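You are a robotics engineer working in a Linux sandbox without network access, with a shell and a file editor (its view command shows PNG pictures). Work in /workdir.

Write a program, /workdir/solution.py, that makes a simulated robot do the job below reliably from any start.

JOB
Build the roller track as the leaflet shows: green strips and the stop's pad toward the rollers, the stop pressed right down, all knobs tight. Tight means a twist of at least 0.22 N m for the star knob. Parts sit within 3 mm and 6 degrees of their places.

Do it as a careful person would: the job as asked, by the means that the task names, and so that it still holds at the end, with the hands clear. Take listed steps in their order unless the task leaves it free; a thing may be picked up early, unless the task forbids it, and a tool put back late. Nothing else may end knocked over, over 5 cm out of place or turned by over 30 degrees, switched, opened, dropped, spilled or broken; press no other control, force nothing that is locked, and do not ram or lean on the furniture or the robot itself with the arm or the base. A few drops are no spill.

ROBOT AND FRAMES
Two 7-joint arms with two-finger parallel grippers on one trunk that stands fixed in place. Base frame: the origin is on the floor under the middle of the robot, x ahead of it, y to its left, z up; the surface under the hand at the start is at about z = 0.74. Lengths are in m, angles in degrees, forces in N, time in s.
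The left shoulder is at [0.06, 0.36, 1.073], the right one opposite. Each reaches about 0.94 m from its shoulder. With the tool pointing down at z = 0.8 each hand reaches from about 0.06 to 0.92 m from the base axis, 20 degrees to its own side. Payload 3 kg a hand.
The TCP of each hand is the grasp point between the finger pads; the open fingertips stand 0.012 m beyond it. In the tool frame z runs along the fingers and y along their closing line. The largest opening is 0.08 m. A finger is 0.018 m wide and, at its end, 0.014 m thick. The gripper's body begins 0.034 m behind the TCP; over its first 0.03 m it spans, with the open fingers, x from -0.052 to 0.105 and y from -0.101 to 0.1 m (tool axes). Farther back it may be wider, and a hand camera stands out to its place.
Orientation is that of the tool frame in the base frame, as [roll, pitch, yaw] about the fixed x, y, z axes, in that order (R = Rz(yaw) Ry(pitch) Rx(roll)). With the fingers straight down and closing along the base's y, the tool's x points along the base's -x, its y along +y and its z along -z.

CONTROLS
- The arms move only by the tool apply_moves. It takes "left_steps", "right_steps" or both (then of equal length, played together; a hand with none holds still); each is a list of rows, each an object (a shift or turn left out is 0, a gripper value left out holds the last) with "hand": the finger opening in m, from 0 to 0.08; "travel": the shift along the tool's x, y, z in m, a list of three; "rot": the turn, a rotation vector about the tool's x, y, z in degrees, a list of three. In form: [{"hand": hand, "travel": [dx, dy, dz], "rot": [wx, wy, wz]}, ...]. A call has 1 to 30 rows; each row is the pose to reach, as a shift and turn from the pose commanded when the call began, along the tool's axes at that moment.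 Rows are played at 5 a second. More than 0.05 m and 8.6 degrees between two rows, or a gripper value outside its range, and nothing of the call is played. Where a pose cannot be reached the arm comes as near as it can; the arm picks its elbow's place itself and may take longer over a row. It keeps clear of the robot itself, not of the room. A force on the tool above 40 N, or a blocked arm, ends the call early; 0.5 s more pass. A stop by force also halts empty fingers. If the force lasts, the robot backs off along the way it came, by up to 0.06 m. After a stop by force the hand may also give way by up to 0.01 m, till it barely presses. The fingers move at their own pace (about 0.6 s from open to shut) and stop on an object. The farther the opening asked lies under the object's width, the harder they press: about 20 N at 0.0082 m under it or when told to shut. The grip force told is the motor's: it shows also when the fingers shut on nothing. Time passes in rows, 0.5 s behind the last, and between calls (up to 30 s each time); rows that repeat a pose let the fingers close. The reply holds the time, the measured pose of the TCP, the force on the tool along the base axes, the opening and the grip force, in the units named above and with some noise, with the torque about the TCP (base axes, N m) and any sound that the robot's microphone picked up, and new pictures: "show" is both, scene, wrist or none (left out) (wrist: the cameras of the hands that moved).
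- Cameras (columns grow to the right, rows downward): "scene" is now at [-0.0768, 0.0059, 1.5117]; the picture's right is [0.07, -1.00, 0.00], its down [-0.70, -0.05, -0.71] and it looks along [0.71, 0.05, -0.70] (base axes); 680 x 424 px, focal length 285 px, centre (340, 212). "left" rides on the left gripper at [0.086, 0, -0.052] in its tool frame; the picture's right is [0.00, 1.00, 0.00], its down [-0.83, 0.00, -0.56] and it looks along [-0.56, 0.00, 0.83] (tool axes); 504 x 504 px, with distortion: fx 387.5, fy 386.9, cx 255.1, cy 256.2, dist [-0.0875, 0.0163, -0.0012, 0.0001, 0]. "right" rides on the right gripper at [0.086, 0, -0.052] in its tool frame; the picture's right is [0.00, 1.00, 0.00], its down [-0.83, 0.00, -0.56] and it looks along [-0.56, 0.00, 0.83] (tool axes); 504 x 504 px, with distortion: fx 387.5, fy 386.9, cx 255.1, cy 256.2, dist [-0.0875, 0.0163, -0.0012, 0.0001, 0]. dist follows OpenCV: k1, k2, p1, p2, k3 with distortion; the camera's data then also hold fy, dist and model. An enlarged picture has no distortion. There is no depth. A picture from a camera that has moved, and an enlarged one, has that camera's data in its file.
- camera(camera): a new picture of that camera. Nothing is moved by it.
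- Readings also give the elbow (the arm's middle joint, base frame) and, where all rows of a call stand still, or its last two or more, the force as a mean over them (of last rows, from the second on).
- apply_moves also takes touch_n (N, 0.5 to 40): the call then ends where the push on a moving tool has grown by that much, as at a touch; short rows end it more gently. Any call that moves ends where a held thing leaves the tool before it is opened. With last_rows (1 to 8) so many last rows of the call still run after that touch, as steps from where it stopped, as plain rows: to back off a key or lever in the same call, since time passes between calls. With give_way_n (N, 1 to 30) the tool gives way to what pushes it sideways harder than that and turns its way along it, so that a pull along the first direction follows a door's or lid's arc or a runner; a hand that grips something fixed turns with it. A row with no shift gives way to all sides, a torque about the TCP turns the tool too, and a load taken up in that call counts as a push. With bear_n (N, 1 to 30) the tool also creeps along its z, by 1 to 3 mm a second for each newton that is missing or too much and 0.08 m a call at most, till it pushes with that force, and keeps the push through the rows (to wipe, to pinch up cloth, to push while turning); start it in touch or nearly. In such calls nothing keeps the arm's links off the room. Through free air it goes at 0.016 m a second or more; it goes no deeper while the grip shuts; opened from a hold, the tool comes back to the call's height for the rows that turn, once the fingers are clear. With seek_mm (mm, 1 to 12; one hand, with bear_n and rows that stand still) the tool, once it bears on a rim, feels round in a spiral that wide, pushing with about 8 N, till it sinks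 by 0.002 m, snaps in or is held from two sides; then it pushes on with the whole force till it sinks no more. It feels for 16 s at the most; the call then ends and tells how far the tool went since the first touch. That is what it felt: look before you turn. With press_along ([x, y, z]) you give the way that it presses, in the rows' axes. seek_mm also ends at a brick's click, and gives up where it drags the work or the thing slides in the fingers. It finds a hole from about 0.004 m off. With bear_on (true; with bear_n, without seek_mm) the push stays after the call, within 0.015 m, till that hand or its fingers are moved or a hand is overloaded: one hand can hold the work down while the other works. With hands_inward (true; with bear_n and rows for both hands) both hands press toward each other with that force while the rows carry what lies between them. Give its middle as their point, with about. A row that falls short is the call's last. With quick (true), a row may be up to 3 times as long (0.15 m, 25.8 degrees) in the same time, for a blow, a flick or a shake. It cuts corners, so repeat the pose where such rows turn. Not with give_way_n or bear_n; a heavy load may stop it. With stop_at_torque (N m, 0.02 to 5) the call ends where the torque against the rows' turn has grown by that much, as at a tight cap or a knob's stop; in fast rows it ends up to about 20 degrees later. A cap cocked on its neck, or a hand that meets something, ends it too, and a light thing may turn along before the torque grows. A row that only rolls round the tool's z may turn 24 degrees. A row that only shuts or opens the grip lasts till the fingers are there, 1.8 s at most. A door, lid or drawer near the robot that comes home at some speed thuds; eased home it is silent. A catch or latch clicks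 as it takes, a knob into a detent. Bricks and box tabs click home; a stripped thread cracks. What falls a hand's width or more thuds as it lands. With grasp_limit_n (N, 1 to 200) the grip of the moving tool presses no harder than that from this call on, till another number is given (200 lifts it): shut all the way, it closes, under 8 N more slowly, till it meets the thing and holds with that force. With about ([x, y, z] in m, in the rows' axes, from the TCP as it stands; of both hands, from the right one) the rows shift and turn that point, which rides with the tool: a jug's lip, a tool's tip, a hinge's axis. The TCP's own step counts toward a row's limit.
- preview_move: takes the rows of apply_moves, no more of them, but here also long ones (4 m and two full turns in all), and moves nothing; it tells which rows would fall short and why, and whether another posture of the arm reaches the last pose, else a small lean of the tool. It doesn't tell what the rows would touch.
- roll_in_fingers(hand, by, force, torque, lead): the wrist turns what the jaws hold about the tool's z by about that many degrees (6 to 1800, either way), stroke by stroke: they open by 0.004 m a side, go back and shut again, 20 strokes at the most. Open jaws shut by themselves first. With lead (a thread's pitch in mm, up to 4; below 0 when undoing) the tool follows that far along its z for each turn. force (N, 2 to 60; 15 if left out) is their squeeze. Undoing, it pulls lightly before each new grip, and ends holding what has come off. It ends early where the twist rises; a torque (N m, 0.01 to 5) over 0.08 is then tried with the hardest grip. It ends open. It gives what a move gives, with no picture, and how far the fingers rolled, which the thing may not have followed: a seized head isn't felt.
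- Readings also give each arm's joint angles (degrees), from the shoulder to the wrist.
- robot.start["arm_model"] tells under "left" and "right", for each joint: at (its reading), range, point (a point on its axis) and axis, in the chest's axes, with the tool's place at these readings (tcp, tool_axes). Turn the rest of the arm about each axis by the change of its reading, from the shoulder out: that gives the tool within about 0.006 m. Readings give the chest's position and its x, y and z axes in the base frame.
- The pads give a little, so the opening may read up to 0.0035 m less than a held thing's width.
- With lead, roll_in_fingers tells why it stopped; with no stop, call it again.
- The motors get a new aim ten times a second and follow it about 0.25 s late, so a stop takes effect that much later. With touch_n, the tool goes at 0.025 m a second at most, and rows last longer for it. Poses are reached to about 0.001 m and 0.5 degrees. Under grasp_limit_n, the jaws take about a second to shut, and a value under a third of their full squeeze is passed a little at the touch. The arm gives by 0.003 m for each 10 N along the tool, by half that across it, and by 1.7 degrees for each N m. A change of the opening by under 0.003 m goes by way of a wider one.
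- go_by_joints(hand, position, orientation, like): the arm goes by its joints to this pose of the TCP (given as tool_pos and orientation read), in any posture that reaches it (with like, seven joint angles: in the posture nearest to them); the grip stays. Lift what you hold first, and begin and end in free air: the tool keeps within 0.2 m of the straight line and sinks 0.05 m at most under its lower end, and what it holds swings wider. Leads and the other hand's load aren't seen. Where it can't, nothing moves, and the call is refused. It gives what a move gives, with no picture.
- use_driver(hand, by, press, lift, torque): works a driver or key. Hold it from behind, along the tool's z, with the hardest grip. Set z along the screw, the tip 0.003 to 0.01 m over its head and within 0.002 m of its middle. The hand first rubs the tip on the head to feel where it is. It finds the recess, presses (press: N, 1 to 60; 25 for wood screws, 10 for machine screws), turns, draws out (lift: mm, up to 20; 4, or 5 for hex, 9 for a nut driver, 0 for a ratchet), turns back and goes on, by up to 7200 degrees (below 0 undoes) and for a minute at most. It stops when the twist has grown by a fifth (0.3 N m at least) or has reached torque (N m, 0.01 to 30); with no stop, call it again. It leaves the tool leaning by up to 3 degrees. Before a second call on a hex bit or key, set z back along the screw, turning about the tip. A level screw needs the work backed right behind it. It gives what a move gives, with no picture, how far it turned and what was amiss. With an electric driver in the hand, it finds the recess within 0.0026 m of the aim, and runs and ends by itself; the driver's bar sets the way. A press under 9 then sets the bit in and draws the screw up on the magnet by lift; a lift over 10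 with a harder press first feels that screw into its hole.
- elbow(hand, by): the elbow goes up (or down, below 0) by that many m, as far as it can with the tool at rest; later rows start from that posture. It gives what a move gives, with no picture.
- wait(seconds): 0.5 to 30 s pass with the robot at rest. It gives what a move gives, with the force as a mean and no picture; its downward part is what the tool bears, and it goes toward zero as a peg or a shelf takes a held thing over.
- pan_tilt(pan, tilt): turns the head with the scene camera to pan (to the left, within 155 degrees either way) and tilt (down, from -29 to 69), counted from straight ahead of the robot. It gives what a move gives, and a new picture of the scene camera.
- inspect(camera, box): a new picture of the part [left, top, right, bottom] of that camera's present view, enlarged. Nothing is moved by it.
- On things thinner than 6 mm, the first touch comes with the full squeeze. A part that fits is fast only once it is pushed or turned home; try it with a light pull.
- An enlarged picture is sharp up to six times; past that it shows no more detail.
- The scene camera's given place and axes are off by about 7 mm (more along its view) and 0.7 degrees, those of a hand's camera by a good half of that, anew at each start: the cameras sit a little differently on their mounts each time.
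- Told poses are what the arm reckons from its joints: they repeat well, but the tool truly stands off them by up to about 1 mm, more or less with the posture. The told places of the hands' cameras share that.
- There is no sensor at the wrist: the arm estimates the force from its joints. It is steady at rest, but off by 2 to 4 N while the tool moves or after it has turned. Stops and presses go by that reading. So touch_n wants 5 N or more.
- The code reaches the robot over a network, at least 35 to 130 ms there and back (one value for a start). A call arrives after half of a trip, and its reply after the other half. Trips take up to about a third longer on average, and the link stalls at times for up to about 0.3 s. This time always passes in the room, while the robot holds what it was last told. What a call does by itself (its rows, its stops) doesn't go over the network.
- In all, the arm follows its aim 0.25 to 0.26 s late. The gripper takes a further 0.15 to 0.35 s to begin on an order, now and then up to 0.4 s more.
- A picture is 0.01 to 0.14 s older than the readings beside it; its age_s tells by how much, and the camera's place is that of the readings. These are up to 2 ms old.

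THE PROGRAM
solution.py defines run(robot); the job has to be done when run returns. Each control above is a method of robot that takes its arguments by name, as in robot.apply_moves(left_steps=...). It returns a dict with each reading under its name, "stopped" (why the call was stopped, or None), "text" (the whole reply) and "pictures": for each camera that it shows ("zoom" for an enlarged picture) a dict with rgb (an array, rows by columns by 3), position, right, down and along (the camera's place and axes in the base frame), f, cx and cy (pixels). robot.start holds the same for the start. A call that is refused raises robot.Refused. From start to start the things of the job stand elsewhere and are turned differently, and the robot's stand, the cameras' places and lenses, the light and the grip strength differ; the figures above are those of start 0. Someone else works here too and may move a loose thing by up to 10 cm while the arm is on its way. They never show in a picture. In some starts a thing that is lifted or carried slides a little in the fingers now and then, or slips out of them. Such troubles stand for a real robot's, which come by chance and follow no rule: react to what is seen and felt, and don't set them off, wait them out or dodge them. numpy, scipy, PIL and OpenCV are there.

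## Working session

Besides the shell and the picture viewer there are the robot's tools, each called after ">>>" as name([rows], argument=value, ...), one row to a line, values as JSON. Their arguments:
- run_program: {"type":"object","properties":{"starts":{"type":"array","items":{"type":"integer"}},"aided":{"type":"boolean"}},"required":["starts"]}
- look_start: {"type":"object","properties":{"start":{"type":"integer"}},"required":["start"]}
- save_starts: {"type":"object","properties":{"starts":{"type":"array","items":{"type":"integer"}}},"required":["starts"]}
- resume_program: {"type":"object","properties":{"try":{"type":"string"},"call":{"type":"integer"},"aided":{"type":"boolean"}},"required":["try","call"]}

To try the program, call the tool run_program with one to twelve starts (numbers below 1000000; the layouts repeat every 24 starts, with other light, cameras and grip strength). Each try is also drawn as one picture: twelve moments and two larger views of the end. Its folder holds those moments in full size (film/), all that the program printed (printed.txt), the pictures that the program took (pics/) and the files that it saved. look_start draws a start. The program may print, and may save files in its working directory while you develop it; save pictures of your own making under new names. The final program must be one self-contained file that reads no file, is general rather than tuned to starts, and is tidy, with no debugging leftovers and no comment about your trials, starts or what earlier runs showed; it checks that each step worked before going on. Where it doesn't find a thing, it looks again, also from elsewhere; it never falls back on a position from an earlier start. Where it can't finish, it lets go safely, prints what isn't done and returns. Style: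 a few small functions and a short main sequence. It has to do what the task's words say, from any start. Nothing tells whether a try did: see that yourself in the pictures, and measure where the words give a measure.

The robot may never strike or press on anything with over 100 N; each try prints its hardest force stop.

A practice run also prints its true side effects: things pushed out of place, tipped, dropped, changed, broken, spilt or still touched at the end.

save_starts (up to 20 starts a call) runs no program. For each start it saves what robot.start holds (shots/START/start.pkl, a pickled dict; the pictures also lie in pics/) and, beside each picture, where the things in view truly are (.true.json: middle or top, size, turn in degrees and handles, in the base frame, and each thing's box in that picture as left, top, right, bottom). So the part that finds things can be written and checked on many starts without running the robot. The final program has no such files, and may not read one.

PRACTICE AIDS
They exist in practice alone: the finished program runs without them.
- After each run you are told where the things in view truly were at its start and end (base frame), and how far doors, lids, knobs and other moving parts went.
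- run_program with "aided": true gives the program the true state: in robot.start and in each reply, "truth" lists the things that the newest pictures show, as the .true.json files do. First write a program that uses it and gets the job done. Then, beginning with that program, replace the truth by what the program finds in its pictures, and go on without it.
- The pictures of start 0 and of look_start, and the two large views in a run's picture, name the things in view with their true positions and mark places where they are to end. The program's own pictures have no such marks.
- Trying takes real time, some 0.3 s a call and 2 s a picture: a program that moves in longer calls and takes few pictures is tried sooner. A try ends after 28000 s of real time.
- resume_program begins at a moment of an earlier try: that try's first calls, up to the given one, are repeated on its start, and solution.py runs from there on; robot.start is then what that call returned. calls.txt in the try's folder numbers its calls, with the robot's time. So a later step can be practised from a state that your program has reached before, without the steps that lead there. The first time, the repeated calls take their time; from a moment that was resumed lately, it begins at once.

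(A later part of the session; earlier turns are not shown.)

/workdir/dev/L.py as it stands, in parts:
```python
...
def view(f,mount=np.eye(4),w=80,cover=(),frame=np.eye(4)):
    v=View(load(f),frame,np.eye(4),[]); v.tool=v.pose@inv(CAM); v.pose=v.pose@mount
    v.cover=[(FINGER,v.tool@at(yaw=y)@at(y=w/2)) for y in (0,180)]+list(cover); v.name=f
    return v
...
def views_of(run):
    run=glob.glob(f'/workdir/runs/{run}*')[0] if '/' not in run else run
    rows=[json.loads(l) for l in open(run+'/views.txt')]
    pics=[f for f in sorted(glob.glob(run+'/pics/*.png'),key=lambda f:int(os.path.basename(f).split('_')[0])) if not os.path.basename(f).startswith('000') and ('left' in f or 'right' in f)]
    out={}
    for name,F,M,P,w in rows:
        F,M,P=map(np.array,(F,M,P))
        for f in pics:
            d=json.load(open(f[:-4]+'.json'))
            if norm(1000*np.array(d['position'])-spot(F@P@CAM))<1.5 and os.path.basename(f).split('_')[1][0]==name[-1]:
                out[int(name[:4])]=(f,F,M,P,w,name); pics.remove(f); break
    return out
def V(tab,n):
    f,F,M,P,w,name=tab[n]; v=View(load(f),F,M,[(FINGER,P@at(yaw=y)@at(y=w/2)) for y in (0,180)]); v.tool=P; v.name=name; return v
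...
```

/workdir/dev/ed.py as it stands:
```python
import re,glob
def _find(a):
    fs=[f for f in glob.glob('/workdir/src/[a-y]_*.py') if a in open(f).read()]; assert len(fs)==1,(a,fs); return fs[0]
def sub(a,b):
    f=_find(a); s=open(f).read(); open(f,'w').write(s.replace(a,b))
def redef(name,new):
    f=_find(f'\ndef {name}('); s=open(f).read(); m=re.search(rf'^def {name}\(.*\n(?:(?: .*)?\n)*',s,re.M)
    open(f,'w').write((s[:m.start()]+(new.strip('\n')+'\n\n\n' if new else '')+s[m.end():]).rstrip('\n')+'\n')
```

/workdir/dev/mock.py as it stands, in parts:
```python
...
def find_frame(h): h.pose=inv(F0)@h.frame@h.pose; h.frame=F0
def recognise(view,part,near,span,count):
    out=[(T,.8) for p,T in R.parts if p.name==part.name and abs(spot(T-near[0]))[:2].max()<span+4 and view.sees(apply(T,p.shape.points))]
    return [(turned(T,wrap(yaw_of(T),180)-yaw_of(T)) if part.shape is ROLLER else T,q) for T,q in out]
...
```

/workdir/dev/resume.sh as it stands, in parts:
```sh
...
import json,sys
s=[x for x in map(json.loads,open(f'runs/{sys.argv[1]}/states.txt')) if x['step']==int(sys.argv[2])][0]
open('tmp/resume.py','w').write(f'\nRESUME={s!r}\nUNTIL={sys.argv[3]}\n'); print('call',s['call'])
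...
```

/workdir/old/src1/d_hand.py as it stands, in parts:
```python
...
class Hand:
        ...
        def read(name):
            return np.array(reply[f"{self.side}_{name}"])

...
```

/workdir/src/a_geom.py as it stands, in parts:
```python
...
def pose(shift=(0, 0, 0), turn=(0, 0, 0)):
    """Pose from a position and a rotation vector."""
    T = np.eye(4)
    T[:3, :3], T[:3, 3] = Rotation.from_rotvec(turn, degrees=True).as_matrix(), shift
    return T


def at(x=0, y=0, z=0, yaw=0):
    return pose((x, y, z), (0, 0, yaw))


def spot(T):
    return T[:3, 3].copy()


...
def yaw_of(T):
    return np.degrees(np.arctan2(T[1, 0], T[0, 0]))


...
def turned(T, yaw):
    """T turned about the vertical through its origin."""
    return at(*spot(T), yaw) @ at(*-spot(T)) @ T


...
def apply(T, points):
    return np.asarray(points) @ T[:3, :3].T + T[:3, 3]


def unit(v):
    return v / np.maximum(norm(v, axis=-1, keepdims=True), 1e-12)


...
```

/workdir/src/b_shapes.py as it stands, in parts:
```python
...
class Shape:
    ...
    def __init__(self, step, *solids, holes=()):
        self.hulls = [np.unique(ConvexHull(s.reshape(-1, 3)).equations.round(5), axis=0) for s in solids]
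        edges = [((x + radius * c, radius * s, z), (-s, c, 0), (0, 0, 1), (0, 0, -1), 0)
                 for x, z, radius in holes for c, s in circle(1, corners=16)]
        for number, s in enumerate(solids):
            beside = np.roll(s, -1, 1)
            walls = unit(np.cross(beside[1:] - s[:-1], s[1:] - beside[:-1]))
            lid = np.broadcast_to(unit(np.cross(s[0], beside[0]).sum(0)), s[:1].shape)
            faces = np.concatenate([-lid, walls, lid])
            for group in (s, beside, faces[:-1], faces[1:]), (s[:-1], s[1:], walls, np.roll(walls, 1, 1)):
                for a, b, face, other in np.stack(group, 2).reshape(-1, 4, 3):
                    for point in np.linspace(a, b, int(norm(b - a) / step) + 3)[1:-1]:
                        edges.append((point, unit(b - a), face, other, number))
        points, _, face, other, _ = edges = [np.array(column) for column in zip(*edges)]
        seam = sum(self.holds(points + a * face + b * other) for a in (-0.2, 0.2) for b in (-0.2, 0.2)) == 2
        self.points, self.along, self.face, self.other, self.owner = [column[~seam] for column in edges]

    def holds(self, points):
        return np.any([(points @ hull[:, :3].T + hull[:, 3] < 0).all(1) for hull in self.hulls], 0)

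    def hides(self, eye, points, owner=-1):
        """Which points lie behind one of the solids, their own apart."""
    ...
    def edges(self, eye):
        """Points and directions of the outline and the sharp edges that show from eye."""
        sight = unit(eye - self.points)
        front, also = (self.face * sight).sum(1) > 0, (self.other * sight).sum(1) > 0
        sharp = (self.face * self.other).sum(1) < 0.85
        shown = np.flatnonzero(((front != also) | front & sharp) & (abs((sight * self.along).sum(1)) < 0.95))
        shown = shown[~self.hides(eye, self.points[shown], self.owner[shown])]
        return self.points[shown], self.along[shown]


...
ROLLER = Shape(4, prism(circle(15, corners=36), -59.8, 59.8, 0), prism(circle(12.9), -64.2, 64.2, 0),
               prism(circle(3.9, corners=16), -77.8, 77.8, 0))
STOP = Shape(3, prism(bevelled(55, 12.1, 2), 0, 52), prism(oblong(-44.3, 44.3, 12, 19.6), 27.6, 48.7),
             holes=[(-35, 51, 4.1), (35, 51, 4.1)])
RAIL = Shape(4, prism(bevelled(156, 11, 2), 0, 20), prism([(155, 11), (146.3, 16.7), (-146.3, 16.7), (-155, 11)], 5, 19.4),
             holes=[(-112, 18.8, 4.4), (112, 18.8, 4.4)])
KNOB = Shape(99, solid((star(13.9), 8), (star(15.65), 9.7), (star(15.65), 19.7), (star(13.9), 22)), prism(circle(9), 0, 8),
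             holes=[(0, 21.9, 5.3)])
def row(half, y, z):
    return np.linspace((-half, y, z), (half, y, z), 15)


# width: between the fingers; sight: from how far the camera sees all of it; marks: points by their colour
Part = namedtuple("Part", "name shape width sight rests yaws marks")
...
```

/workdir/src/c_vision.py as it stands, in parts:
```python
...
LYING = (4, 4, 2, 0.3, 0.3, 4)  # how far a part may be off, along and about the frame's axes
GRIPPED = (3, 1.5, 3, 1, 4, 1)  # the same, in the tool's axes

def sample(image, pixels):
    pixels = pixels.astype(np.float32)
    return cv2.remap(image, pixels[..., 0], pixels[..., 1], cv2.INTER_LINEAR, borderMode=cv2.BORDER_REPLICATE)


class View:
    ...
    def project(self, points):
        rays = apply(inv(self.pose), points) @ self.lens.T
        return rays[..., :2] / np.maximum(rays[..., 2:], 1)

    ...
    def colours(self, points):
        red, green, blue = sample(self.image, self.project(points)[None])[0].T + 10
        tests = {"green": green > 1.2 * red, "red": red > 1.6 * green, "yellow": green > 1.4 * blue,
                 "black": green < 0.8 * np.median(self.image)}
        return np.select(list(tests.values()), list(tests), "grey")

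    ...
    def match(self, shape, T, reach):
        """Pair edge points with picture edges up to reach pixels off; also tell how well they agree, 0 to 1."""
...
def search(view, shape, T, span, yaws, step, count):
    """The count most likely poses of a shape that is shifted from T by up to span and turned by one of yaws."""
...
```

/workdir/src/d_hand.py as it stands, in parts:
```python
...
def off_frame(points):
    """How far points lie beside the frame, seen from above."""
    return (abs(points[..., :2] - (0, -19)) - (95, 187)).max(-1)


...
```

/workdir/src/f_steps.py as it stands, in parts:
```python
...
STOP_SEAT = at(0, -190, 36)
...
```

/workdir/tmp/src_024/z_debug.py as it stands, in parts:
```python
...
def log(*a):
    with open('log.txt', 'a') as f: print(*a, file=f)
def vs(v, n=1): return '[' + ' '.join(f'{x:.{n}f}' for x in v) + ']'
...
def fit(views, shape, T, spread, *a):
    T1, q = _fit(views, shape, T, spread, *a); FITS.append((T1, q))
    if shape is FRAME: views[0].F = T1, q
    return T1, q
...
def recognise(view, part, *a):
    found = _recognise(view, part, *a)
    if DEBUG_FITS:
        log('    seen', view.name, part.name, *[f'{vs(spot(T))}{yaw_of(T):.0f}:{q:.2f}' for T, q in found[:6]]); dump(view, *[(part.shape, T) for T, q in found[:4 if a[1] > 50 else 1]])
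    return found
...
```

View /workdir/tmp/m.jpg

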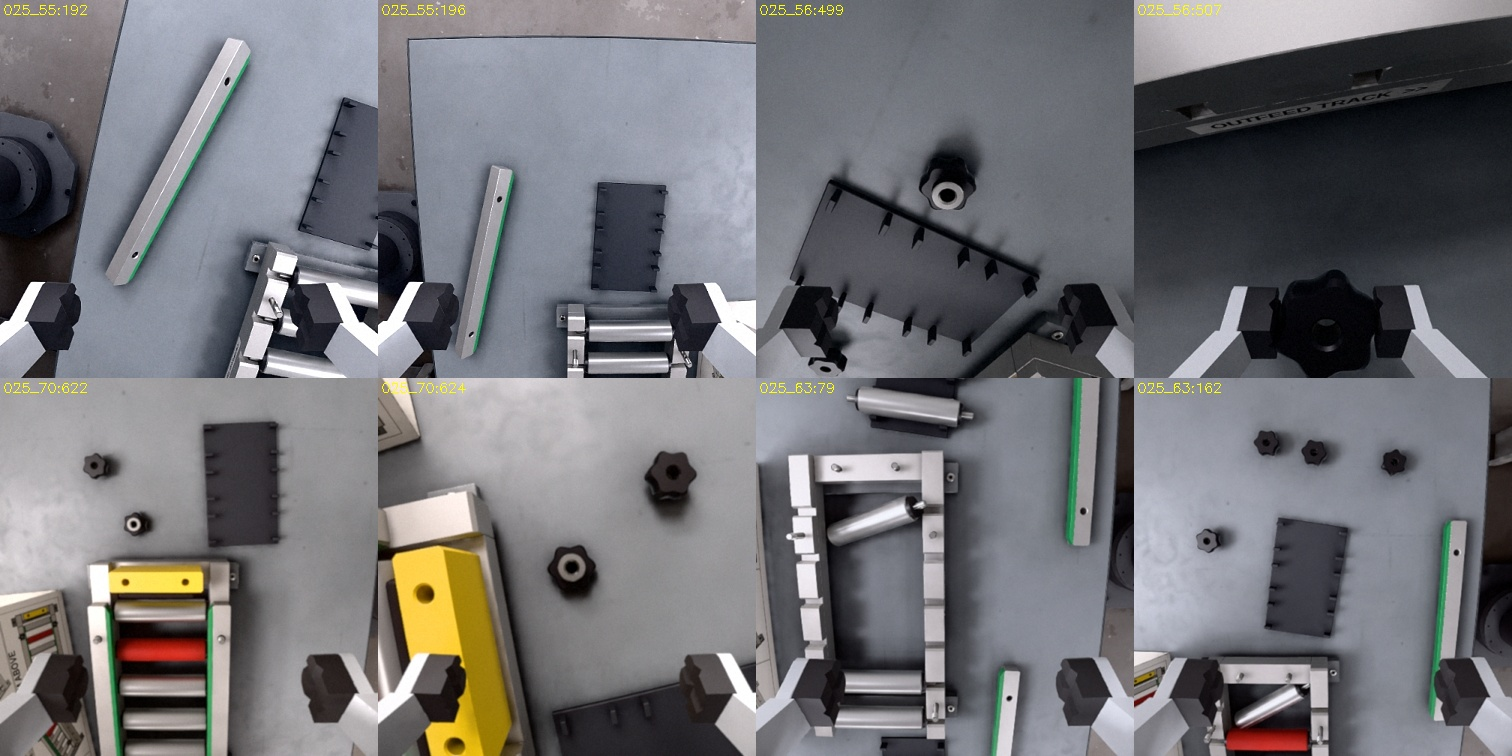

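```bash
cd /workdir && dev/lb 025_start59 124 131 x | cut -c1-150;  dev/lb 025_start59 138 146 x | cut -c1-150; dev/lb 025_start59 158 180 | cut -c1-130; echo; grep -n "TOUCH" runs/025_start62/log.txt | head -8 | sed -E 's/ M \[[^]]*\]//' | cut -c1-150; echo; dev/lb 025_start50 138 150 x | cut -c1-130; dev/lb 025_start50 203 208 | cut -c1-140
```

```text
 seen 0125_l red roller
 seen 0128_l red roller [-52.8 228.6 18.4]17:0.62
 seen 0130_l red roller [-53.1 228.6 18.7]16:0.76 [-37.4 233.3 18.4]16:0.21
 seen 0139_l red roller
 seen 0142_l red roller [-55.5 228 18.4]23:0.68
 seen 0144_l red roller [-56.1 228.4 18.8]23:0.75
 #146 l 247 [-80.1 218.3 35.2] 25.5 26.1 F [0 1.7 2.7] w 44.5 0.1 TOUCH
 #158 l 264.7 [-26.1 -83.1 100.2] 2.6 26.2 F [0.5 0.5 0.3] w 39.6 0
  m 0159_l ROLLER n2 d [0.2 0.4 -0.4] [0 0 0] at [0.2 -83.6 39.6] [0 0 0] q 0.77 F[-0.2 0.1 -0.4]0.62
STEP 7 fit_roller right call 159 05:52:07
 #160 l 266.2 [-26.1 -83.3 199.3] 2.6 26.1 F [1.5 0 -0.5] w 79.6 0.1
 #161 l 268.8 [-200.4 400.3 260.2] 90 0.2 F [-0.9 0.7 0] w 79.6 0.1
 #162 r 270.8 [-89.7 -349.2 331.9] -90.3 25.2 F [0.6 -0.5 0] w 80 0.1
 seen 0163_r steel roller [10.6 -250.1 17.8]-3:0.48 [1 -182.3 17.8]0:0.38 [-29.5 -182.5 17.6]0:0.33 [0.5 -147.9 18]0:0.32 [-77.8 -
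 #164 r 279.1 [12.7 -250 165.6] -2.9 12.8 F [-2.6 -0.8 0.6] w 80 0
 seen 0165_r steel roller [9.9 -248.3 18.3]-3:0.58
 #166 r 282.5 [1.4 -248.7 65.6] -3.2 7.8 F [0.4 0.3 0.6] w 45 0
 #167 r 285.2 [1.7 -249.7 24.7] -3.2 7.8 F [-1.8 -2.2 -0.4] w 44.7 0 TOUCH
 #168 r 286 [2.2 -249.5 24.4] -3.1 7.9 F [-1.5 -3.6 3.3] w 44.4 0
 #169 r 287.9 [2.4 -253.4 25.2] -3 8 F [1.4 -6.6 1.2] w 53.6 0.1
 #170 r 289.4 [1.8 -247.7 81] -3.3 7.9 F [-0.4 -0.1 0.3] w 54.8 0
 #171 r 290.6 [2.1 -247.3 200.5] -3.2 7.9 F [1.5 -1.4 -1.3] w 79.8 0
 #172 r 293.4 [-90.1 -350.2 332] -90.1 24.8 F [1.7 -1 0.3] w 79.8 0.1
 seen 0173_r steel roller [10.5 -250.1 17.6]-3:0.47 [-29.8 -181.2 17.7]-2:0.41 [0.6 -182.8 18.2]-0:0.38 [0.1 -147.8 17.9]-0:0.37 [
 #174 r 300.9 [-44.6 -247.1 162.3] -5.4 27.6 F [3.1 0 -1.5] w 79.8 0
 seen 0175_r steel roller [10.2 -248.7 18.1]-3:0.72
 #176 r 304.2 [-16.2 -246.2 65.8] -5 26.3 F [2.7 -1.3 -0.2] w 44.9 0
 #177 r 306.9 [-15.5 -248.3 27.6] -5.1 26.3 F [-0.2 -2.2 0.7] w 44.5 0 TOUCH
 #178 r 308.1 [-15.2 -248.2 26.8] -5.1 26.5 F [0.5 -4.9 2.8] w 44.2 0 TOUCH
 #179 r 309.6 [-15.3 -252.2 27.2] -4.9 26.4 F [-1.6 -10.6 1.5] w 52.6 0
 #180 r 311.2 [-16 -245.7 86.9] -4.9 26.5 F [1.3 -1.1 -0.1] w 54.3 0.1

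85:  #85 r 149.5 [-62.9 -252.7 28.8] yaw -0.2 lean 14.0 F [1.2 -3.2 0.3] w 44.6 0.0 q [12 49 -2 96 2 21 -172] TOUCH 
86:  #86 r 150.7 [-63.3 -252.4 29.1] yaw -0.2 lean 14.0 F [-1.0 -1.5 1.0] w 44.4 0.1 q [12 49 -2 96 2 21 -172] TOUCH 
157:  #154 l 280.1 [-71.6 480.2 65.2] yaw 171.4 lean 9.7 F [-1.1 -0.8 -0.3] w 48.5 0.1 q [8 47 -21 95 32 34 -40] TOUCH 
158:  #155 l 281.2 [-71.6 480.2 65.2] yaw 171.4 lean 9.9 F [0.1 0.9 0.6] w 48.5 0.3 q [7 47 -20 95 32 34 -40] TOUCH 
191:  #187 r 343.8 [0.1 -185.8 91.5] yaw -0.0 lean 0.2 F [-1.7 -0.8 -0.7] w 31.9 34.1 q [11 65 4 51 -5 64 -165] TOUCH 
618:  #602 r 1115.5 [-80.7 -111.5 93.8] yaw 5.5 lean 1.9 F [-0.7 0.3 -0.8] w 32.4 31.5 q [21 50 0 77 -2 54 -164] TOUCH 
720:  #702 r 1351.3 [79.3 -111.1 94.5] yaw 40.7 lean 34.8 F [-0.6 -0.3 -0.9] w 32.9 34.2 q [1 81 36 42 -24 32 -205] TOUCH 

  m 0140_r ROLLER n2 d [-0.1 0 -0.4] [0 0 -0.1] at [-0.1 -140 39.6] [0 0 -0.1] q 0.66 F[0.3 -0.3 -0.2]0.53
STEP 8 pass_stop left call 140 05:52:14
 seen 0144_l stop [25.3 468.6 -0.2]-15:0.92
 seen 0146_l stop
 seen 0144_l stop [15.3 455.3 54.9]-16:0.21
 seen 0149_l stop
 seen 0149_l stop
 #203 r 462.3 [-0.2 -189.2 100.3] 0 0.1 F [-11.9 -3.7 28.3] w 0 23.1 {'heard': 'snap'}
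 #204 r 463.1 [0.4 -189.4 103.5] 0 0.1 F [0.9 1.1 0.9] w 0 22.7
 #205 r 465.1 [-1.4 -188.5 148.5] -39.8 0.1 F [1.6 -0.2 -1] w 79.8 0
  m 0206_r STOP n2 d [-0.5 1 -1] [0.2 0.1 0.1] at [-0.5 -189 35] [0.2 0.1 0.1] q 0.91 F[1.2 -0.9 0.7]0.59
TROUBLE 206 the stop doesn't sit right
 #207 r 466.4 [-1.5 -188.6 148.5] -39.8 0.1 F [1.1 0.2 -1] w 79.8 0
 #208 r 468 [-1.7 -188.8 208.8] -39.8 0.1 F [0.9 -0.6 -0.7] w 79.8 0.1
```

```bash
cd /workdir && dev/lb 025_start50 150 172 x | grep -v "stop$" | cut -c1-130; dev/lb 025_start62 148 163 x | grep seen| cut -c1-100;  dev/lb 025_start56 182 194 x | cut -c1-130; dev/lb 025_start61 145 157 x | cut -c1-130; dev/lb 025_start61 235 236 x; dev/lb 025_start68 236 237 x; dev/lb 025_start71 214 226 | cut -c1-150; dev/lbQ 025_start67 579 590 | cut -c1-150; for c in 56:740 56:753 70:285 70:604; do dev/lb 025_start${c%:*} ${c#*:} ${c#*:} x | tail -1; done
```

```text
 seen 0153_l stop [24.9 468.9 0.2]-16:0.87 [9.3 473.3 0.2]-15:0.16
 seen 0155_l stop [11.6 472.3 -0.2]-15:0.24
 seen 0153_l stop [14.9 476.7 54.9]-16:0.32 [-0.8 481 54.5]-16:0.24 [-15.6 485.1 54.8]-16:0.09
 seen 0159_l stop [25 468.8 -0.2]-15:0.91
 seen 0168_l stop [24.7 468.6 0.2]-16:0.87 [9.2 473 0.2]-16:0.18
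 seen 0170_l stop [24.9 468.4 -0.1]-15:0.77
 seen 0150_l stop [-72.5 476 -0.1]-9:0.93
 seen 0152_l stop [-72.9 476.2 -0.2]-9:0.88
 seen 0160_l stop [-121.9 454.2 -0.1]-7:0.92
 seen 0162_l stop [-122.2 454.3 -0.4]-7:0.89 [-138.1 456.3 -0.3]-7:0.14
 seen 0183_l rail [-196.5 172 -0.6]-91:0.99
TROUBLE 186 the rail isn't seen where it should be
  take 0186_l RAIL n80 d [10.4 -0.6 -1.2] [-0.1 -0.3 0.9] at [-186.1 171.4 -1.9] [0.1 -0.3 -89.8] q 0.02
 seen 0191_l rail
 seen 0191_l rail
 seen 0193_l rail [-281.6 141.9 0.1]-90:0.97 [-281.3 100.7 0.1]-90:0.29 [-282 189.3 0]-90:0.20
 seen 0146_l stop [-187.2 370.8 0.3]-29:0.94 [-201.1 378.6 0.1]-29:0.14
TROUBLE 149 the stop isn't seen where it should be
  take 0149_l STOP n80 d [0.1 -3.4 3.7] [-0.1 0.1 0.7] at [-187.1 367.3 4] [-0.1 0.1 -28.7] q 0.09
 seen 0154_l stop [-244.4 392.7 -0.4]-28:0.88
 seen 0156_l stop [-244.1 393.6 0.6]-28:0.92 [-258 401.1 -0.1]-28:0.14
  m 0235_l RAIL n2 d [-1.3 0.3 -2.4] [0.5 2.9 0.2] at [77.7 0.3 47.6] [2.7 1.9 90.2] q 0.79 F[-0.1 -0.5 0.1]0.69 F[-0.1 -0.2 0.6]0.66
TROUBLE 236 the rail doesn't sit right
  m 0236_l RAIL n2 d [-1.5 0.7 -2.2] [0.4 2.6 -0.1] at [77.5 0.7 47.8] [2.4 1.7 89.8] q 0.71 F[-0.3 -0.6 0.1]0.77 F[-0.5 -0.5 0.3]0.69
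TROUBLE 237 the rail doesn't sit right
 #214 l 370.1 [-26 181.7 86.7] -6.1 32.2 F [-0.1 1.4 1] w 80 0
 #214 r 370.1 [-51.3 -75.1 84.6] -6 32.7 F [-0.4 0.6 0.9] w 80 0
 #215 l 373.1 [-25.4 173.8 85.9] -5.7 32 F [1.2 17.6 1.5] w 80 0.2
 #215 r 373.1 [-48.9 -66.7 83.8] -6.4 31.9 F [-0.8 -15.5 1.9] w 80 0.3
 #216 l 379.7 [33.8 140.2 118.9] -2.2 31.6 F [0.9 18.9 0.4] w 80 0.3
 #216 r 379.7 [27.5 -101.4 116] -2.9 32 F [-1.4 -14.5 -0.3] w 80 0
 #217 l 382.8 [67.7 120.6 118.9] 0 32 F [0.3 18.6 -1.7] w 80 0.1
 #217 r 382.8 [71.8 -121.3 115.9] -0.6 32.3 F [1.5 -14.5 -3.2] w 80 0.7
  m 0218_l RAIL n2 d [0.9 0 -1.3] [0.3 0.5 0.5] at [79.9 0 86.7] [0.7 0.1 90.5] q 0.76 F[-0.1 -0.5 -0.1]0.75 F[-0.1 0.1 0.1]0.46
 #220 l 384.7 [68.6 120.6 113.3] -0.1 31.9 F [0.5 17.1 0.4] w 80 0.2
 #220 r 384.7 [69.6 -121.3 111.9] -0.7 32.4 F [0.8 -14 -2.4] w 80 0.1
  m 0221_l RAIL n2 d [-1.1 -0.1 1] [-0.2 -0.1 -0.4] at [79.4 -0.2 82] [0.5 0.3 90] q 0.76 F[0.1 -0.4 -0.2]0.63 F[0 0.1 0.2]0.55
 #223 l 386.6 [69 120.8 109.5] 0 31.9 F [-0.6 1 -0.6] w 80 0 TOUCH
 #223 r 386.6 [70.5 -121.4 108.7] -0.8 32.4 F [-0.3 0.3 1.3] w 80 0.1 TOUCH
 #224 l 389.4 [69.2 120.9 93] 0 32 F [-2.5 0.9 5.6] w 79.8 0.2
 #224 r 389.4 [69.3 -121.2 87.1] -0.7 32.4 F [-0.5 -2.2 0] w 80 0
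TROUBLE 224 the rail doesn't go onto its studs
 #225 l 396 [-14.8 167.7 114.4] -4.8 31.8 F [-0.5 0.3 1.2] w 80 0
 #225 r 396 [-33.9 -72.8 115.7] -5.6 32 F [1 -1.1 -0.5] w 80 0.1
 #226 l 399.1 [-25.7 173.5 83.8] -5.9 31.8 F [1.9 0 0.8] w 80 0
 #226 r 399.1 [-48.2 -66.7 87.2] -6.6 32 F [0.1 -1.6 0.8] w 80 0
 #579 r 1086 [-79.6 -113.1 120.1] 5.1 0.1 F [0 0.5 0.7] M [-0.48 0.07 -0.26] w 33.2 23 q [20 47 0 79 -0 54 -164]
  m 0580_r KNOB n10 d [0.6 -1.2 -0.3] [0.3 -0.1 0.1] at [-79.1 -114.2 104.1] [0 -0.5 156.2] q 0.51 F[0.9 -2 0.2]0.23
 #581 r 1088.1 [-79.6 -110.1 99.4] 5 0.2 F [-0.3 0.3 1.9] M [-0.40 -0.03 -0.18] w 33.2 23.1 q [20 49 0 78 -0 52 -164]
  m 0582_r KNOB n16 d [0.1 -0.4 0.3] [0 -0.1 -0.6] at [-79 -111.6 83.7] [-0.1 -0.6 155.5] q 0.51 F[0.9 -1.8 0.1]0.22
 #583 r 1090.2 [-79.1 -110.1 95.3] 5 0.1 F [-2.8 -1.8 5.8] M [0.11 0.05 0.00] w 33.2 23 q [20 50 0 78 -0 52 -164]
  m 0584_r KNOB n16 d [0.2 0 0.3] [0 -0.1 -0.5] at [-78.3 -111.6 79.8] [-0.5 -0.6 155] q 0.49 F[0.9 -1.3 0.1]0.26
 #585 r 1093.2 [-79.8 -112.3 94.8] -40.4 0.6 F [0.6 0.2 0] M [-0.16 0.04 -0.07] w 33.2 23.3 q [27 50 -9 78 8 52 -122] stopped in row 9 (right hand): t
TROUBLE 585 stopped in row 9 (right hand): the force on the tool passed its limit at 40 N (the readings are from after the stop); the c
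 #586 r 1098.5 [-4.4 -515.2 34] -149.1 0.7 F [1.6 -0.1 -3.6] M [0.29 0.10 -0.01] w 32.5 23.5 q [4 69 -25 58 29 59 -53]
 #587 r 1100.3 [-3 -515.6 24.4] -149 0.7 F [-0.3 1.2 0.9] M [-0.07 0.00 0.22] w 32.5 22.8 q [3 70 -25 56 29 58 -52] TOUCH
 #588 r 1101.6 [-3.6 -515 24.3] -149 0.8 F [-0.4 -0.2 0.6] M [0.01 0.01 -0.08] w 32.5 23 q [3 70 -25 57 28 58 -52] TOUCH
 #589 r 1102.8 [-4 -515.4 24.1] -149.4 0.6 F [0.5 -0.4 0.4] M [-0.07 -0.04 -0.03] w 42.4 0.1 q [3 70 -25 56 28 58 -52]
 #590 r 1104.4 [-4.5 -515.1 83.4] -149.4 0.6 F [-0.8 0 -0.8] M [-0.03 -0.15 -0.08] w 42.4 0 q [4 63 -26 61 27 61 -52]
  take 0740_r KNOB n74 d [3.8 -1.2 -3] [0 -0.3 1.2] at [-174.9 -335.8 -3.5] [0 -0.3 1.1] q 0.26
  m 0753_r KNOB n80 d [-1.8 -2.7 -6.3] [2.9 -2.3 -0.1] at [77.3 -114.6 97.2] [1.4 -3.4 51] q 0.21 F[-0.5 -0.4 0.3]0.59
  take 0285_l KNOB n80 d [1.2 -3.3 1.4] [0.3 0.1 1.1] at [-164.2 -3.8 0] [0.3 0.4 -28.9] q 0.01
  m 0604_r KNOB n80 d [-0.8 -1.6 -0.2] [-6.5 7.7 -1.6] at [-79.6 -113.5 103.2] [-1.1 10.8 68] q 0.17 F[0.1 -1.3 0.6]0.54
```

```bash
cd /workdir && dev/pm 4 0.75 025_50:146 025_50:170o 025_70:604o 025_67:582o 025_59:163o 025_61:235o 025_56:504o 025_70:613o; dev/lb 025_start70 596 606 | cut -c1-140
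```

```text
 seen 0596_r knob [31.8 -354.5 -0.1]16:0.68 [90.3 -333.9 -0.2]16:0.63 [-31 -141.8 -0.1]-32:0.28 [69.6 -339.8 -0.2]15:0.23 [-76.9 -49.6 
 #597 r 1086.5 [-9.4 -347.9 97.8] -9.6 35.3 F [6.1 0.3 0.2] w 79.9 0
 seen 0598_r knob [30.1 -355.2 -1.6]20:0.73
 #599 r 1089.1 [29.9 -355.6 62.2] -9.9 35 F [4.9 0.7 0.1] w 48.8 0
 #600 r 1091.5 [29.9 -355.3 17.6] -9.9 35 F [1.2 -0.9 0.4] w 48.8 0.1
  take 0601_r KNOB n42 d [-0.6 0.2 -0.3] [-0.2 0 0.7] at [29.6 -355.1 -2] [-0.2 0 20.2] q 0.39
 #602 r 1094.2 [29.8 -355.4 17.7] -9.9 35 F [1 -1.5 0.3] w 33.3 20.2
 #603 r 1098.2 [-78.3 -111.9 123] 39.6 34.9 F [-0.5 -0.7 -0.7] w 31.8 20.7
TROUBLE 604 the knob isn't seen where it should be
  m 0604_r KNOB n80 d [-0.8 -1.6 -0.2] [-6.5 7.7 -1.6] at [-79.6 -113.5 103.2] [-1.1 10.8 68] q 0.17 F[0.1 -1.3 0.6]0.54
 #605 r 1104.5 [30.9 -354.8 37.2] -9.8 35 F [1.8 -0.9 0.1] w 31.8 19.9
 #606 r 1106.3 [31.7 -354.7 20.4] -9.8 35.3 F [-3.9 -1.2 7.5] w 31.8 19.9
```

View /workdir/tmp/m.jpg

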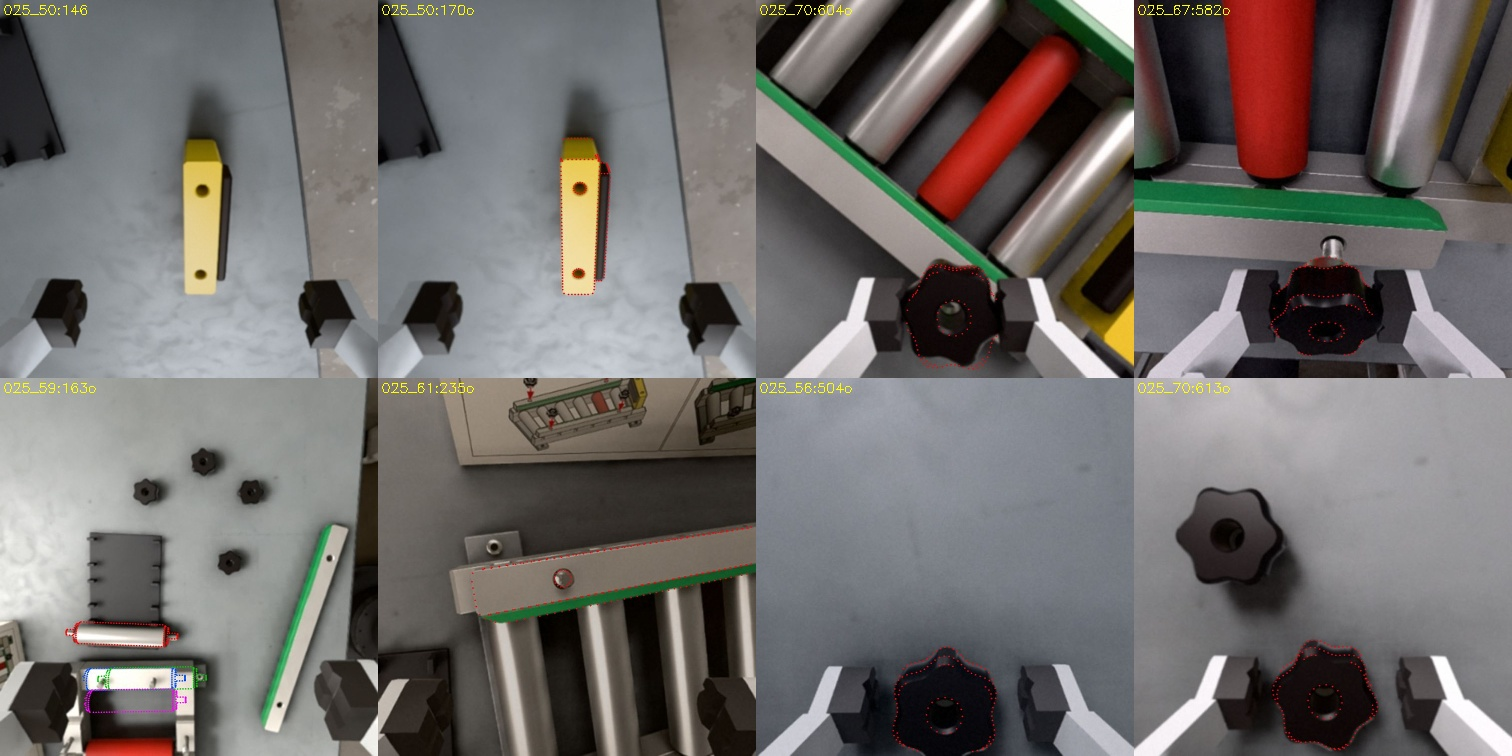

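```bash
cd /workdir && cp -r src tmp/src_025 && cd dev && sed -i 's/\bFRAME\b/TRACK/g' ../src/*.py mock.py && python3 - <<'E'
from ed import *
sub('''        seam = sum(self.holds(points + a * face + b * other) for a in (-0.2, 0.2) for b in (-0.2, 0.2)) == 2
        self.points, self.along, self.face, self.other, self.owner = [column[~seam] for column in edges]

    def holds(self, points):
        return np.any([(points @ hull[:, :3].T + hull[:, 3] < 0).all(1) for hull in self.hulls], 0)
''','''        seam = sum(self.depth(points + a * face + b * other) > 0 for a in (-0.2, 0.2) for b in (-0.2, 0.2)) == 2
        self.points, *self.directions, self.owner = [column[~seam] for column in edges]
        self.middle = (points.min(0) + points.max(0)) / 2

    def add(self, shape, T):
        """Take in another shape that stands at T."""
        self.points = np.r_[self.points, apply(T, shape.points)]
        self.directions = [np.r_[own, new @ T[:3, :3].T] for own, new in zip(self.directions, shape.directions)]
        self.owner = np.r_[self.owner, shape.owner + len(self.hulls)]
        self.hulls += [hull @ inv(T) for hull in shape.hulls]

    def depth(self, points):
        """How deep points lie inside; below 0 for those outside."""
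        return -np.min([(points @ hull[:, :3].T + hull[:, 3]).max(1) for hull in self.hulls], 0)
''')
sub('''        sight = unit(eye - self.points)
        front, also = (self.face * sight).sum(1) > 0, (self.other * sight).sum(1) > 0
        sharp = (self.face * self.other).sum(1) < 0.85
        shown = np.flatnonzero(((front != also) | front & sharp) & (abs((sight * self.along).sum(1)) < 0.95))
        shown = shown[~self.hides(eye, self.points[shown], self.owner[shown])]
        return self.points[shown], self.along[shown]
''','''        sight, (along, face, other) = unit(eye - self.points), self.directions
        front, also = (face * sight).sum(1) > 0, (other * sight).sum(1) > 0
        sharp = (face * other).sum(1) < 0.85
        shown = np.flatnonzero(((front != also) | front & sharp) & (abs((sight * along).sum(1)) < 0.95))
        shown = shown[~self.hides(eye, self.points[shown], self.owner[shown])]
        return self.points[shown], along[shown]

    def bottom(self, T):
        return apply(T, self.points)[:, 2].min()

    def rests(self, levels, *turns):
        """Poses in which the shape may lie on these levels with its middle over the origin: upright first, then turned."""
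        centred = [pose(turn=turn) @ pose(-self.middle) for turn in ((0, 0, 0), *turns)]
        return [at(z=level - self.bottom(T)) @ T for level in levels for T in centred]
''')
f='/workdir/src/b_shapes.py'; s=open(f).read(); s=s[:s.index('# width: between')]+'''# sight: from how far the camera sees all of it; rests: how it may lie, as laid out first; marks: coloured points of its solids
Part = namedtuple("Part", "name shape sight rests yaws marks")
STEEL_ROLLER = Part("steel roller", ROLLER, 230, ROLLER.rests((3, 10, 25, 39)), range(-88, 90, 4), {"grey": row(50, 0, 0)})
BRAKE_ROLLER = STEEL_ROLLER._replace(name="red roller", marks={"red": row(50, 0, 0)})
END_STOP = Part("stop", STOP, 200, STOP.rests((0, 52), (90, 0, 0), (-75, 0, 0), (180, 0, 0), (0, 90, 0), (0, -90, 0)),
                range(-180, 180, 5), {"yellow": row(25, 0, 45)})
GUIDE_RAIL = Part("rail", RAIL, 330, RAIL.rests((0, 55), (-48, 0, 0), (-90, 0, 0), (90, 0, 0)),
                  range(-180, 180, 2), {"grey": row(100, 0, 17), "green": row(140, 14.5, 17)})
STAR_KNOB = Part("knob", KNOB, 170, KNOB.rests((0,), (180, 0, 0), (90, 0, 0), (55, 0, 0)), range(-180, 180, 15), {})
'''; open(f,'w').write(s)
sub('''        red, green, blue = sample(self.image, self.project(points)[None])[0].T + 10
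        tests = {"green": green > 1.2 * red, "red": red > 1.6 * green, "yellow": green > 1.4 * blue,
                 "black": green < 0.8 * np.median(self.image)}
''','''        cast = np.median(self.image[::8, ::8], (0, 1)) + 10
        red, green, blue = ((sample(self.image, self.project(points)[None])[0] + 10) / cast).T
        tests = {"green": green > 1.2 * red, "red": red > 1.6 * green, "yellow": green > 1.27 * blue}
''')
sub('''GRIPPED = (3''','''FALLEN = (4, 4, 5, 4, 4, 4)
GRIPPED = (3''')
redef('recognise','''
def recognise(view, part, point, span, count, rests):
    """Where the picture shows a loose part within span of a point: (pose, quality), the best first."""
    eye, fits, found = spot(view.pose), [], []
    for rest in rests:
        spread, doubt = (LYING, 0) if rest is part.rests[0] else (FALLEN, 0.06)
        x, y, _ = eye + (point - eye) * (apply(rest, part.shape.middle) - eye)[2] / (point - eye)[2]
        for T in search(view, part.shape, at(x, y) @ rest, span, part.yaws, min(part.sight / 65, span / 12), count):
            T, quality = fit([view], part.shape, T, spread, 6)
            fits.append((T, quality - doubt))
    for T, quality in sorted(fits, key=lambda fitted: -fitted[1]):
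        middles = view.project([apply(other, part.shape.middle) for other, _ in found + [(T, quality)]])
        if (norm(middles[:-1] - middles[-1], axis=1) > 20).all() and plausible(view, part, T):
            found.append((T, quality))
    return found
''')
sub('def recognise(','''def plausible(view, part, T):
    """Whether a loose part at T has its colours, stays out of the track, and is borne by the track or the table."""
    points = apply(T, part.shape.points)
    coloured = all(np.mean((view.colours(apply(T, marks)) == colour) | part.shape.hides(spot(inv(T) @ view.pose), marks, owner)) > 0.6
                   for owner, (colour, marks) in enumerate(part.marks.items()))
    sunk = TRACK.depth(0.7 * points + 0.3 * points.mean(0)) > 2
    return coloured and sunk.mean() < 0.05 and (points[:, 2].min() < 22 or off_frame(points).min() < 0)


def recognise(''')
E
cat > data.py <<'E'
"""all recorded looks: run, call, kind, part, pose, quality, the built parts at that time"""
import L,copy
from L import *
P={p.name:p for p in (STEEL_ROLLER,BRAKE_ROLLER,END_STOP,GUIDE_RAIL,STAR_KNOB)}
def tab_of(run):
    rows=[json.loads(l) for l in open(run+'/views.txt')]
    pics=[f for f in sorted(glob.glob(run+'/pics/*.png'),key=lambda f:int(os.path.basename(f).split('_')[0])) if not os.path.basename(f).startswith('000')]
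    if len(pics)>len(rows): pics=pics[-len(rows):]
    return {int(n[:4]):(f,np.array(F),np.array(M),np.array(Q),w,n) for (n,F,M,Q,w),f in zip(rows,pics)}
BARE=copy.deepcopy(TRACK.__dict__)
def set_track(run,call):
    st=[s for s in map(json.loads,open(run+'/states.txt')) if s['call']<call][-1]
    TRACK.__dict__.update(copy.deepcopy(BARE))
    for n,T in st['built']:
        T=np.array(T); x,y,z=spot(T)
        TRACK.add(getattr(L,n),{'ROLLER':at(0,28*round(y/28),40),'STOP':STOP_SEAT,'RAIL':at(79*np.sign(x),0,50,90*np.sign(x)),'KNOB':T}[n])
def R(r): return glob.glob('/workdir/runs/'+r.replace('_','_start'))[0]
def get(r,call): set_track(R(r),call); return V(tab_of(R(r)),call)
def seen(pattern):
    for run in sorted(glob.glob('/workdir/runs/'+pattern)):
        lines=open(run+'/log.txt').read().split('\n')
        for i,l in enumerate(lines):
            m=re.match(r'\s+seen (\d+)_. ([a-z ]+) \[(.*?)\](-?\d+):(\S+)',l)
            if m: yield run.split('/')[-1].replace('start',''),int(m[1]),P[m[2]],at(*map(float,m[3].split()),float(m[4])),float(m[5]),any('fit take' in x for x in lines[i:i+5]) and not any('seen' in x for x in lines[i+1:i+4])
def centre(v):
    e,d=spot(v.pose),v.pose[:3,2]; return e-d*e[2]/d[2]
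def show(found,n=3): return ' '.join(f'{vs(spot(T),0)}{yaw_of(T):.0f} up{vs(T[2,:3],2)}:{q:.2f}' for T,q in found[:n])
E
cat > t32.py <<'E'
from data import *
import subprocess
print(subprocess.getoutput("grep -l 'TROUBLE.*left the tool' /workdir/runs/024*/log.txt; grep -h -A12 'TROUBLE.*left the tool' /workdir/runs/024*/log.txt | grep 'seen.*rail' | cut -c1-80"))
for r,c,p,pt in ('025_55',194,'rail',None),('025_55',192,'rail',(-215,225,12)),('025_56',497,'knob',None),('025_56',499,'knob',(-177,-333,11)),('025_70',622,'knob',None),('025_70',624,'knob',(36,-255,11)),('025_63',79,'steel roller',None),('025_63',162,'steel roller',None),('025_50',146,'stop',(25,470,26)):
    v=get(r,c); t=time.time()
    f=recognise(v,P[p],centre(v),290,12,P[p].rests) if pt is None else recognise(v,P[p],np.array(pt),24,4,P[p].rests)
    print(r,c,f'{time.time()-t:.0f}s',show(f))
E
sed -i 's/4 if a\[1\] > 50 else 1/4 if a[1] > 50 else 1/' ../src/z_debug.py; export OMP_NUM_THREADS=1 OPENBLAS_NUM_THREADS=1; python3 t32.py
```

```text
/workdir/runs/024_start25/log.txt
/workdir/runs/024_start29/log.txt
/workdir/runs/024_start37/log.txt
/workdir/runs/024_start45/log.txt
    seen 0218_l rail
    seen 0220_l rail [-56.6 -13.4 0.2]-90:0.50
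    seen 0225_l rail
025_55 194 50s [-229 228 7]-104 up[0.00 -0.76 0.65]:0.86 [-100 25 72]-90 up[-0.01 -0.99 -0.12]:0.50 [-97 153 73]-89 up[-0.02 -0.98 0.19]:0.40
025_55 192 6s [-229 228 8]-104 up[0.00 -0.77 0.64]:0.83
025_56 497 18s [-177 -333 -0]120 up[-0.00 0.00 1.00]:0.89 [37 -341 -0]-15 up[-0.00 -0.00 1.00]:0.67 [-43 -144 22]-135 up[-0.00 -0.02 -1.00]:0.13
025_56 499 1s [-177 -334 21]120 up[-0.01 0.02 -1.00]:0.51 [-166 -333 22]180 up[-0.01 -0.03 -1.00]:0.08
025_70 622 18s [38 -256 21]148 up[-0.00 0.02 -1.00]:0.65 [88 -334 -0]16 up[-0.00 0.00 1.00]:0.65 [188 -97 16]17 up[0.00 1.00 -0.04]:0.36
025_70 624 1s [37 -256 20]-154 up[0.00 0.01 -1.00]:0.51
025_63 79 15s [-49 -267 18]-9 up[0.00 -0.00 1.00]:0.69 [2 155 19]-0 up[0.00 -0.00 1.00]:0.67 [1 97 18]1 up[-0.00 0.00 1.00]:0.52
025_63 162 16s [-0 -147 18]0 up[-0.00 0.00 1.00]:0.38 [-4 -96 18]-1 up[0.00 -0.00 1.00]:0.36 [-30 -199 53]0 up[-0.01 0.00 1.00]:0.27
025_50 146 4s [25 469 -0]-15 up[-0.00 -0.00 1.00]:0.78 [42 464 -0]-15 up[0.00 -0.00 1.00]:0.24 [23 467 52]11 up[1.00 -0.01 0.02]:0.20
```

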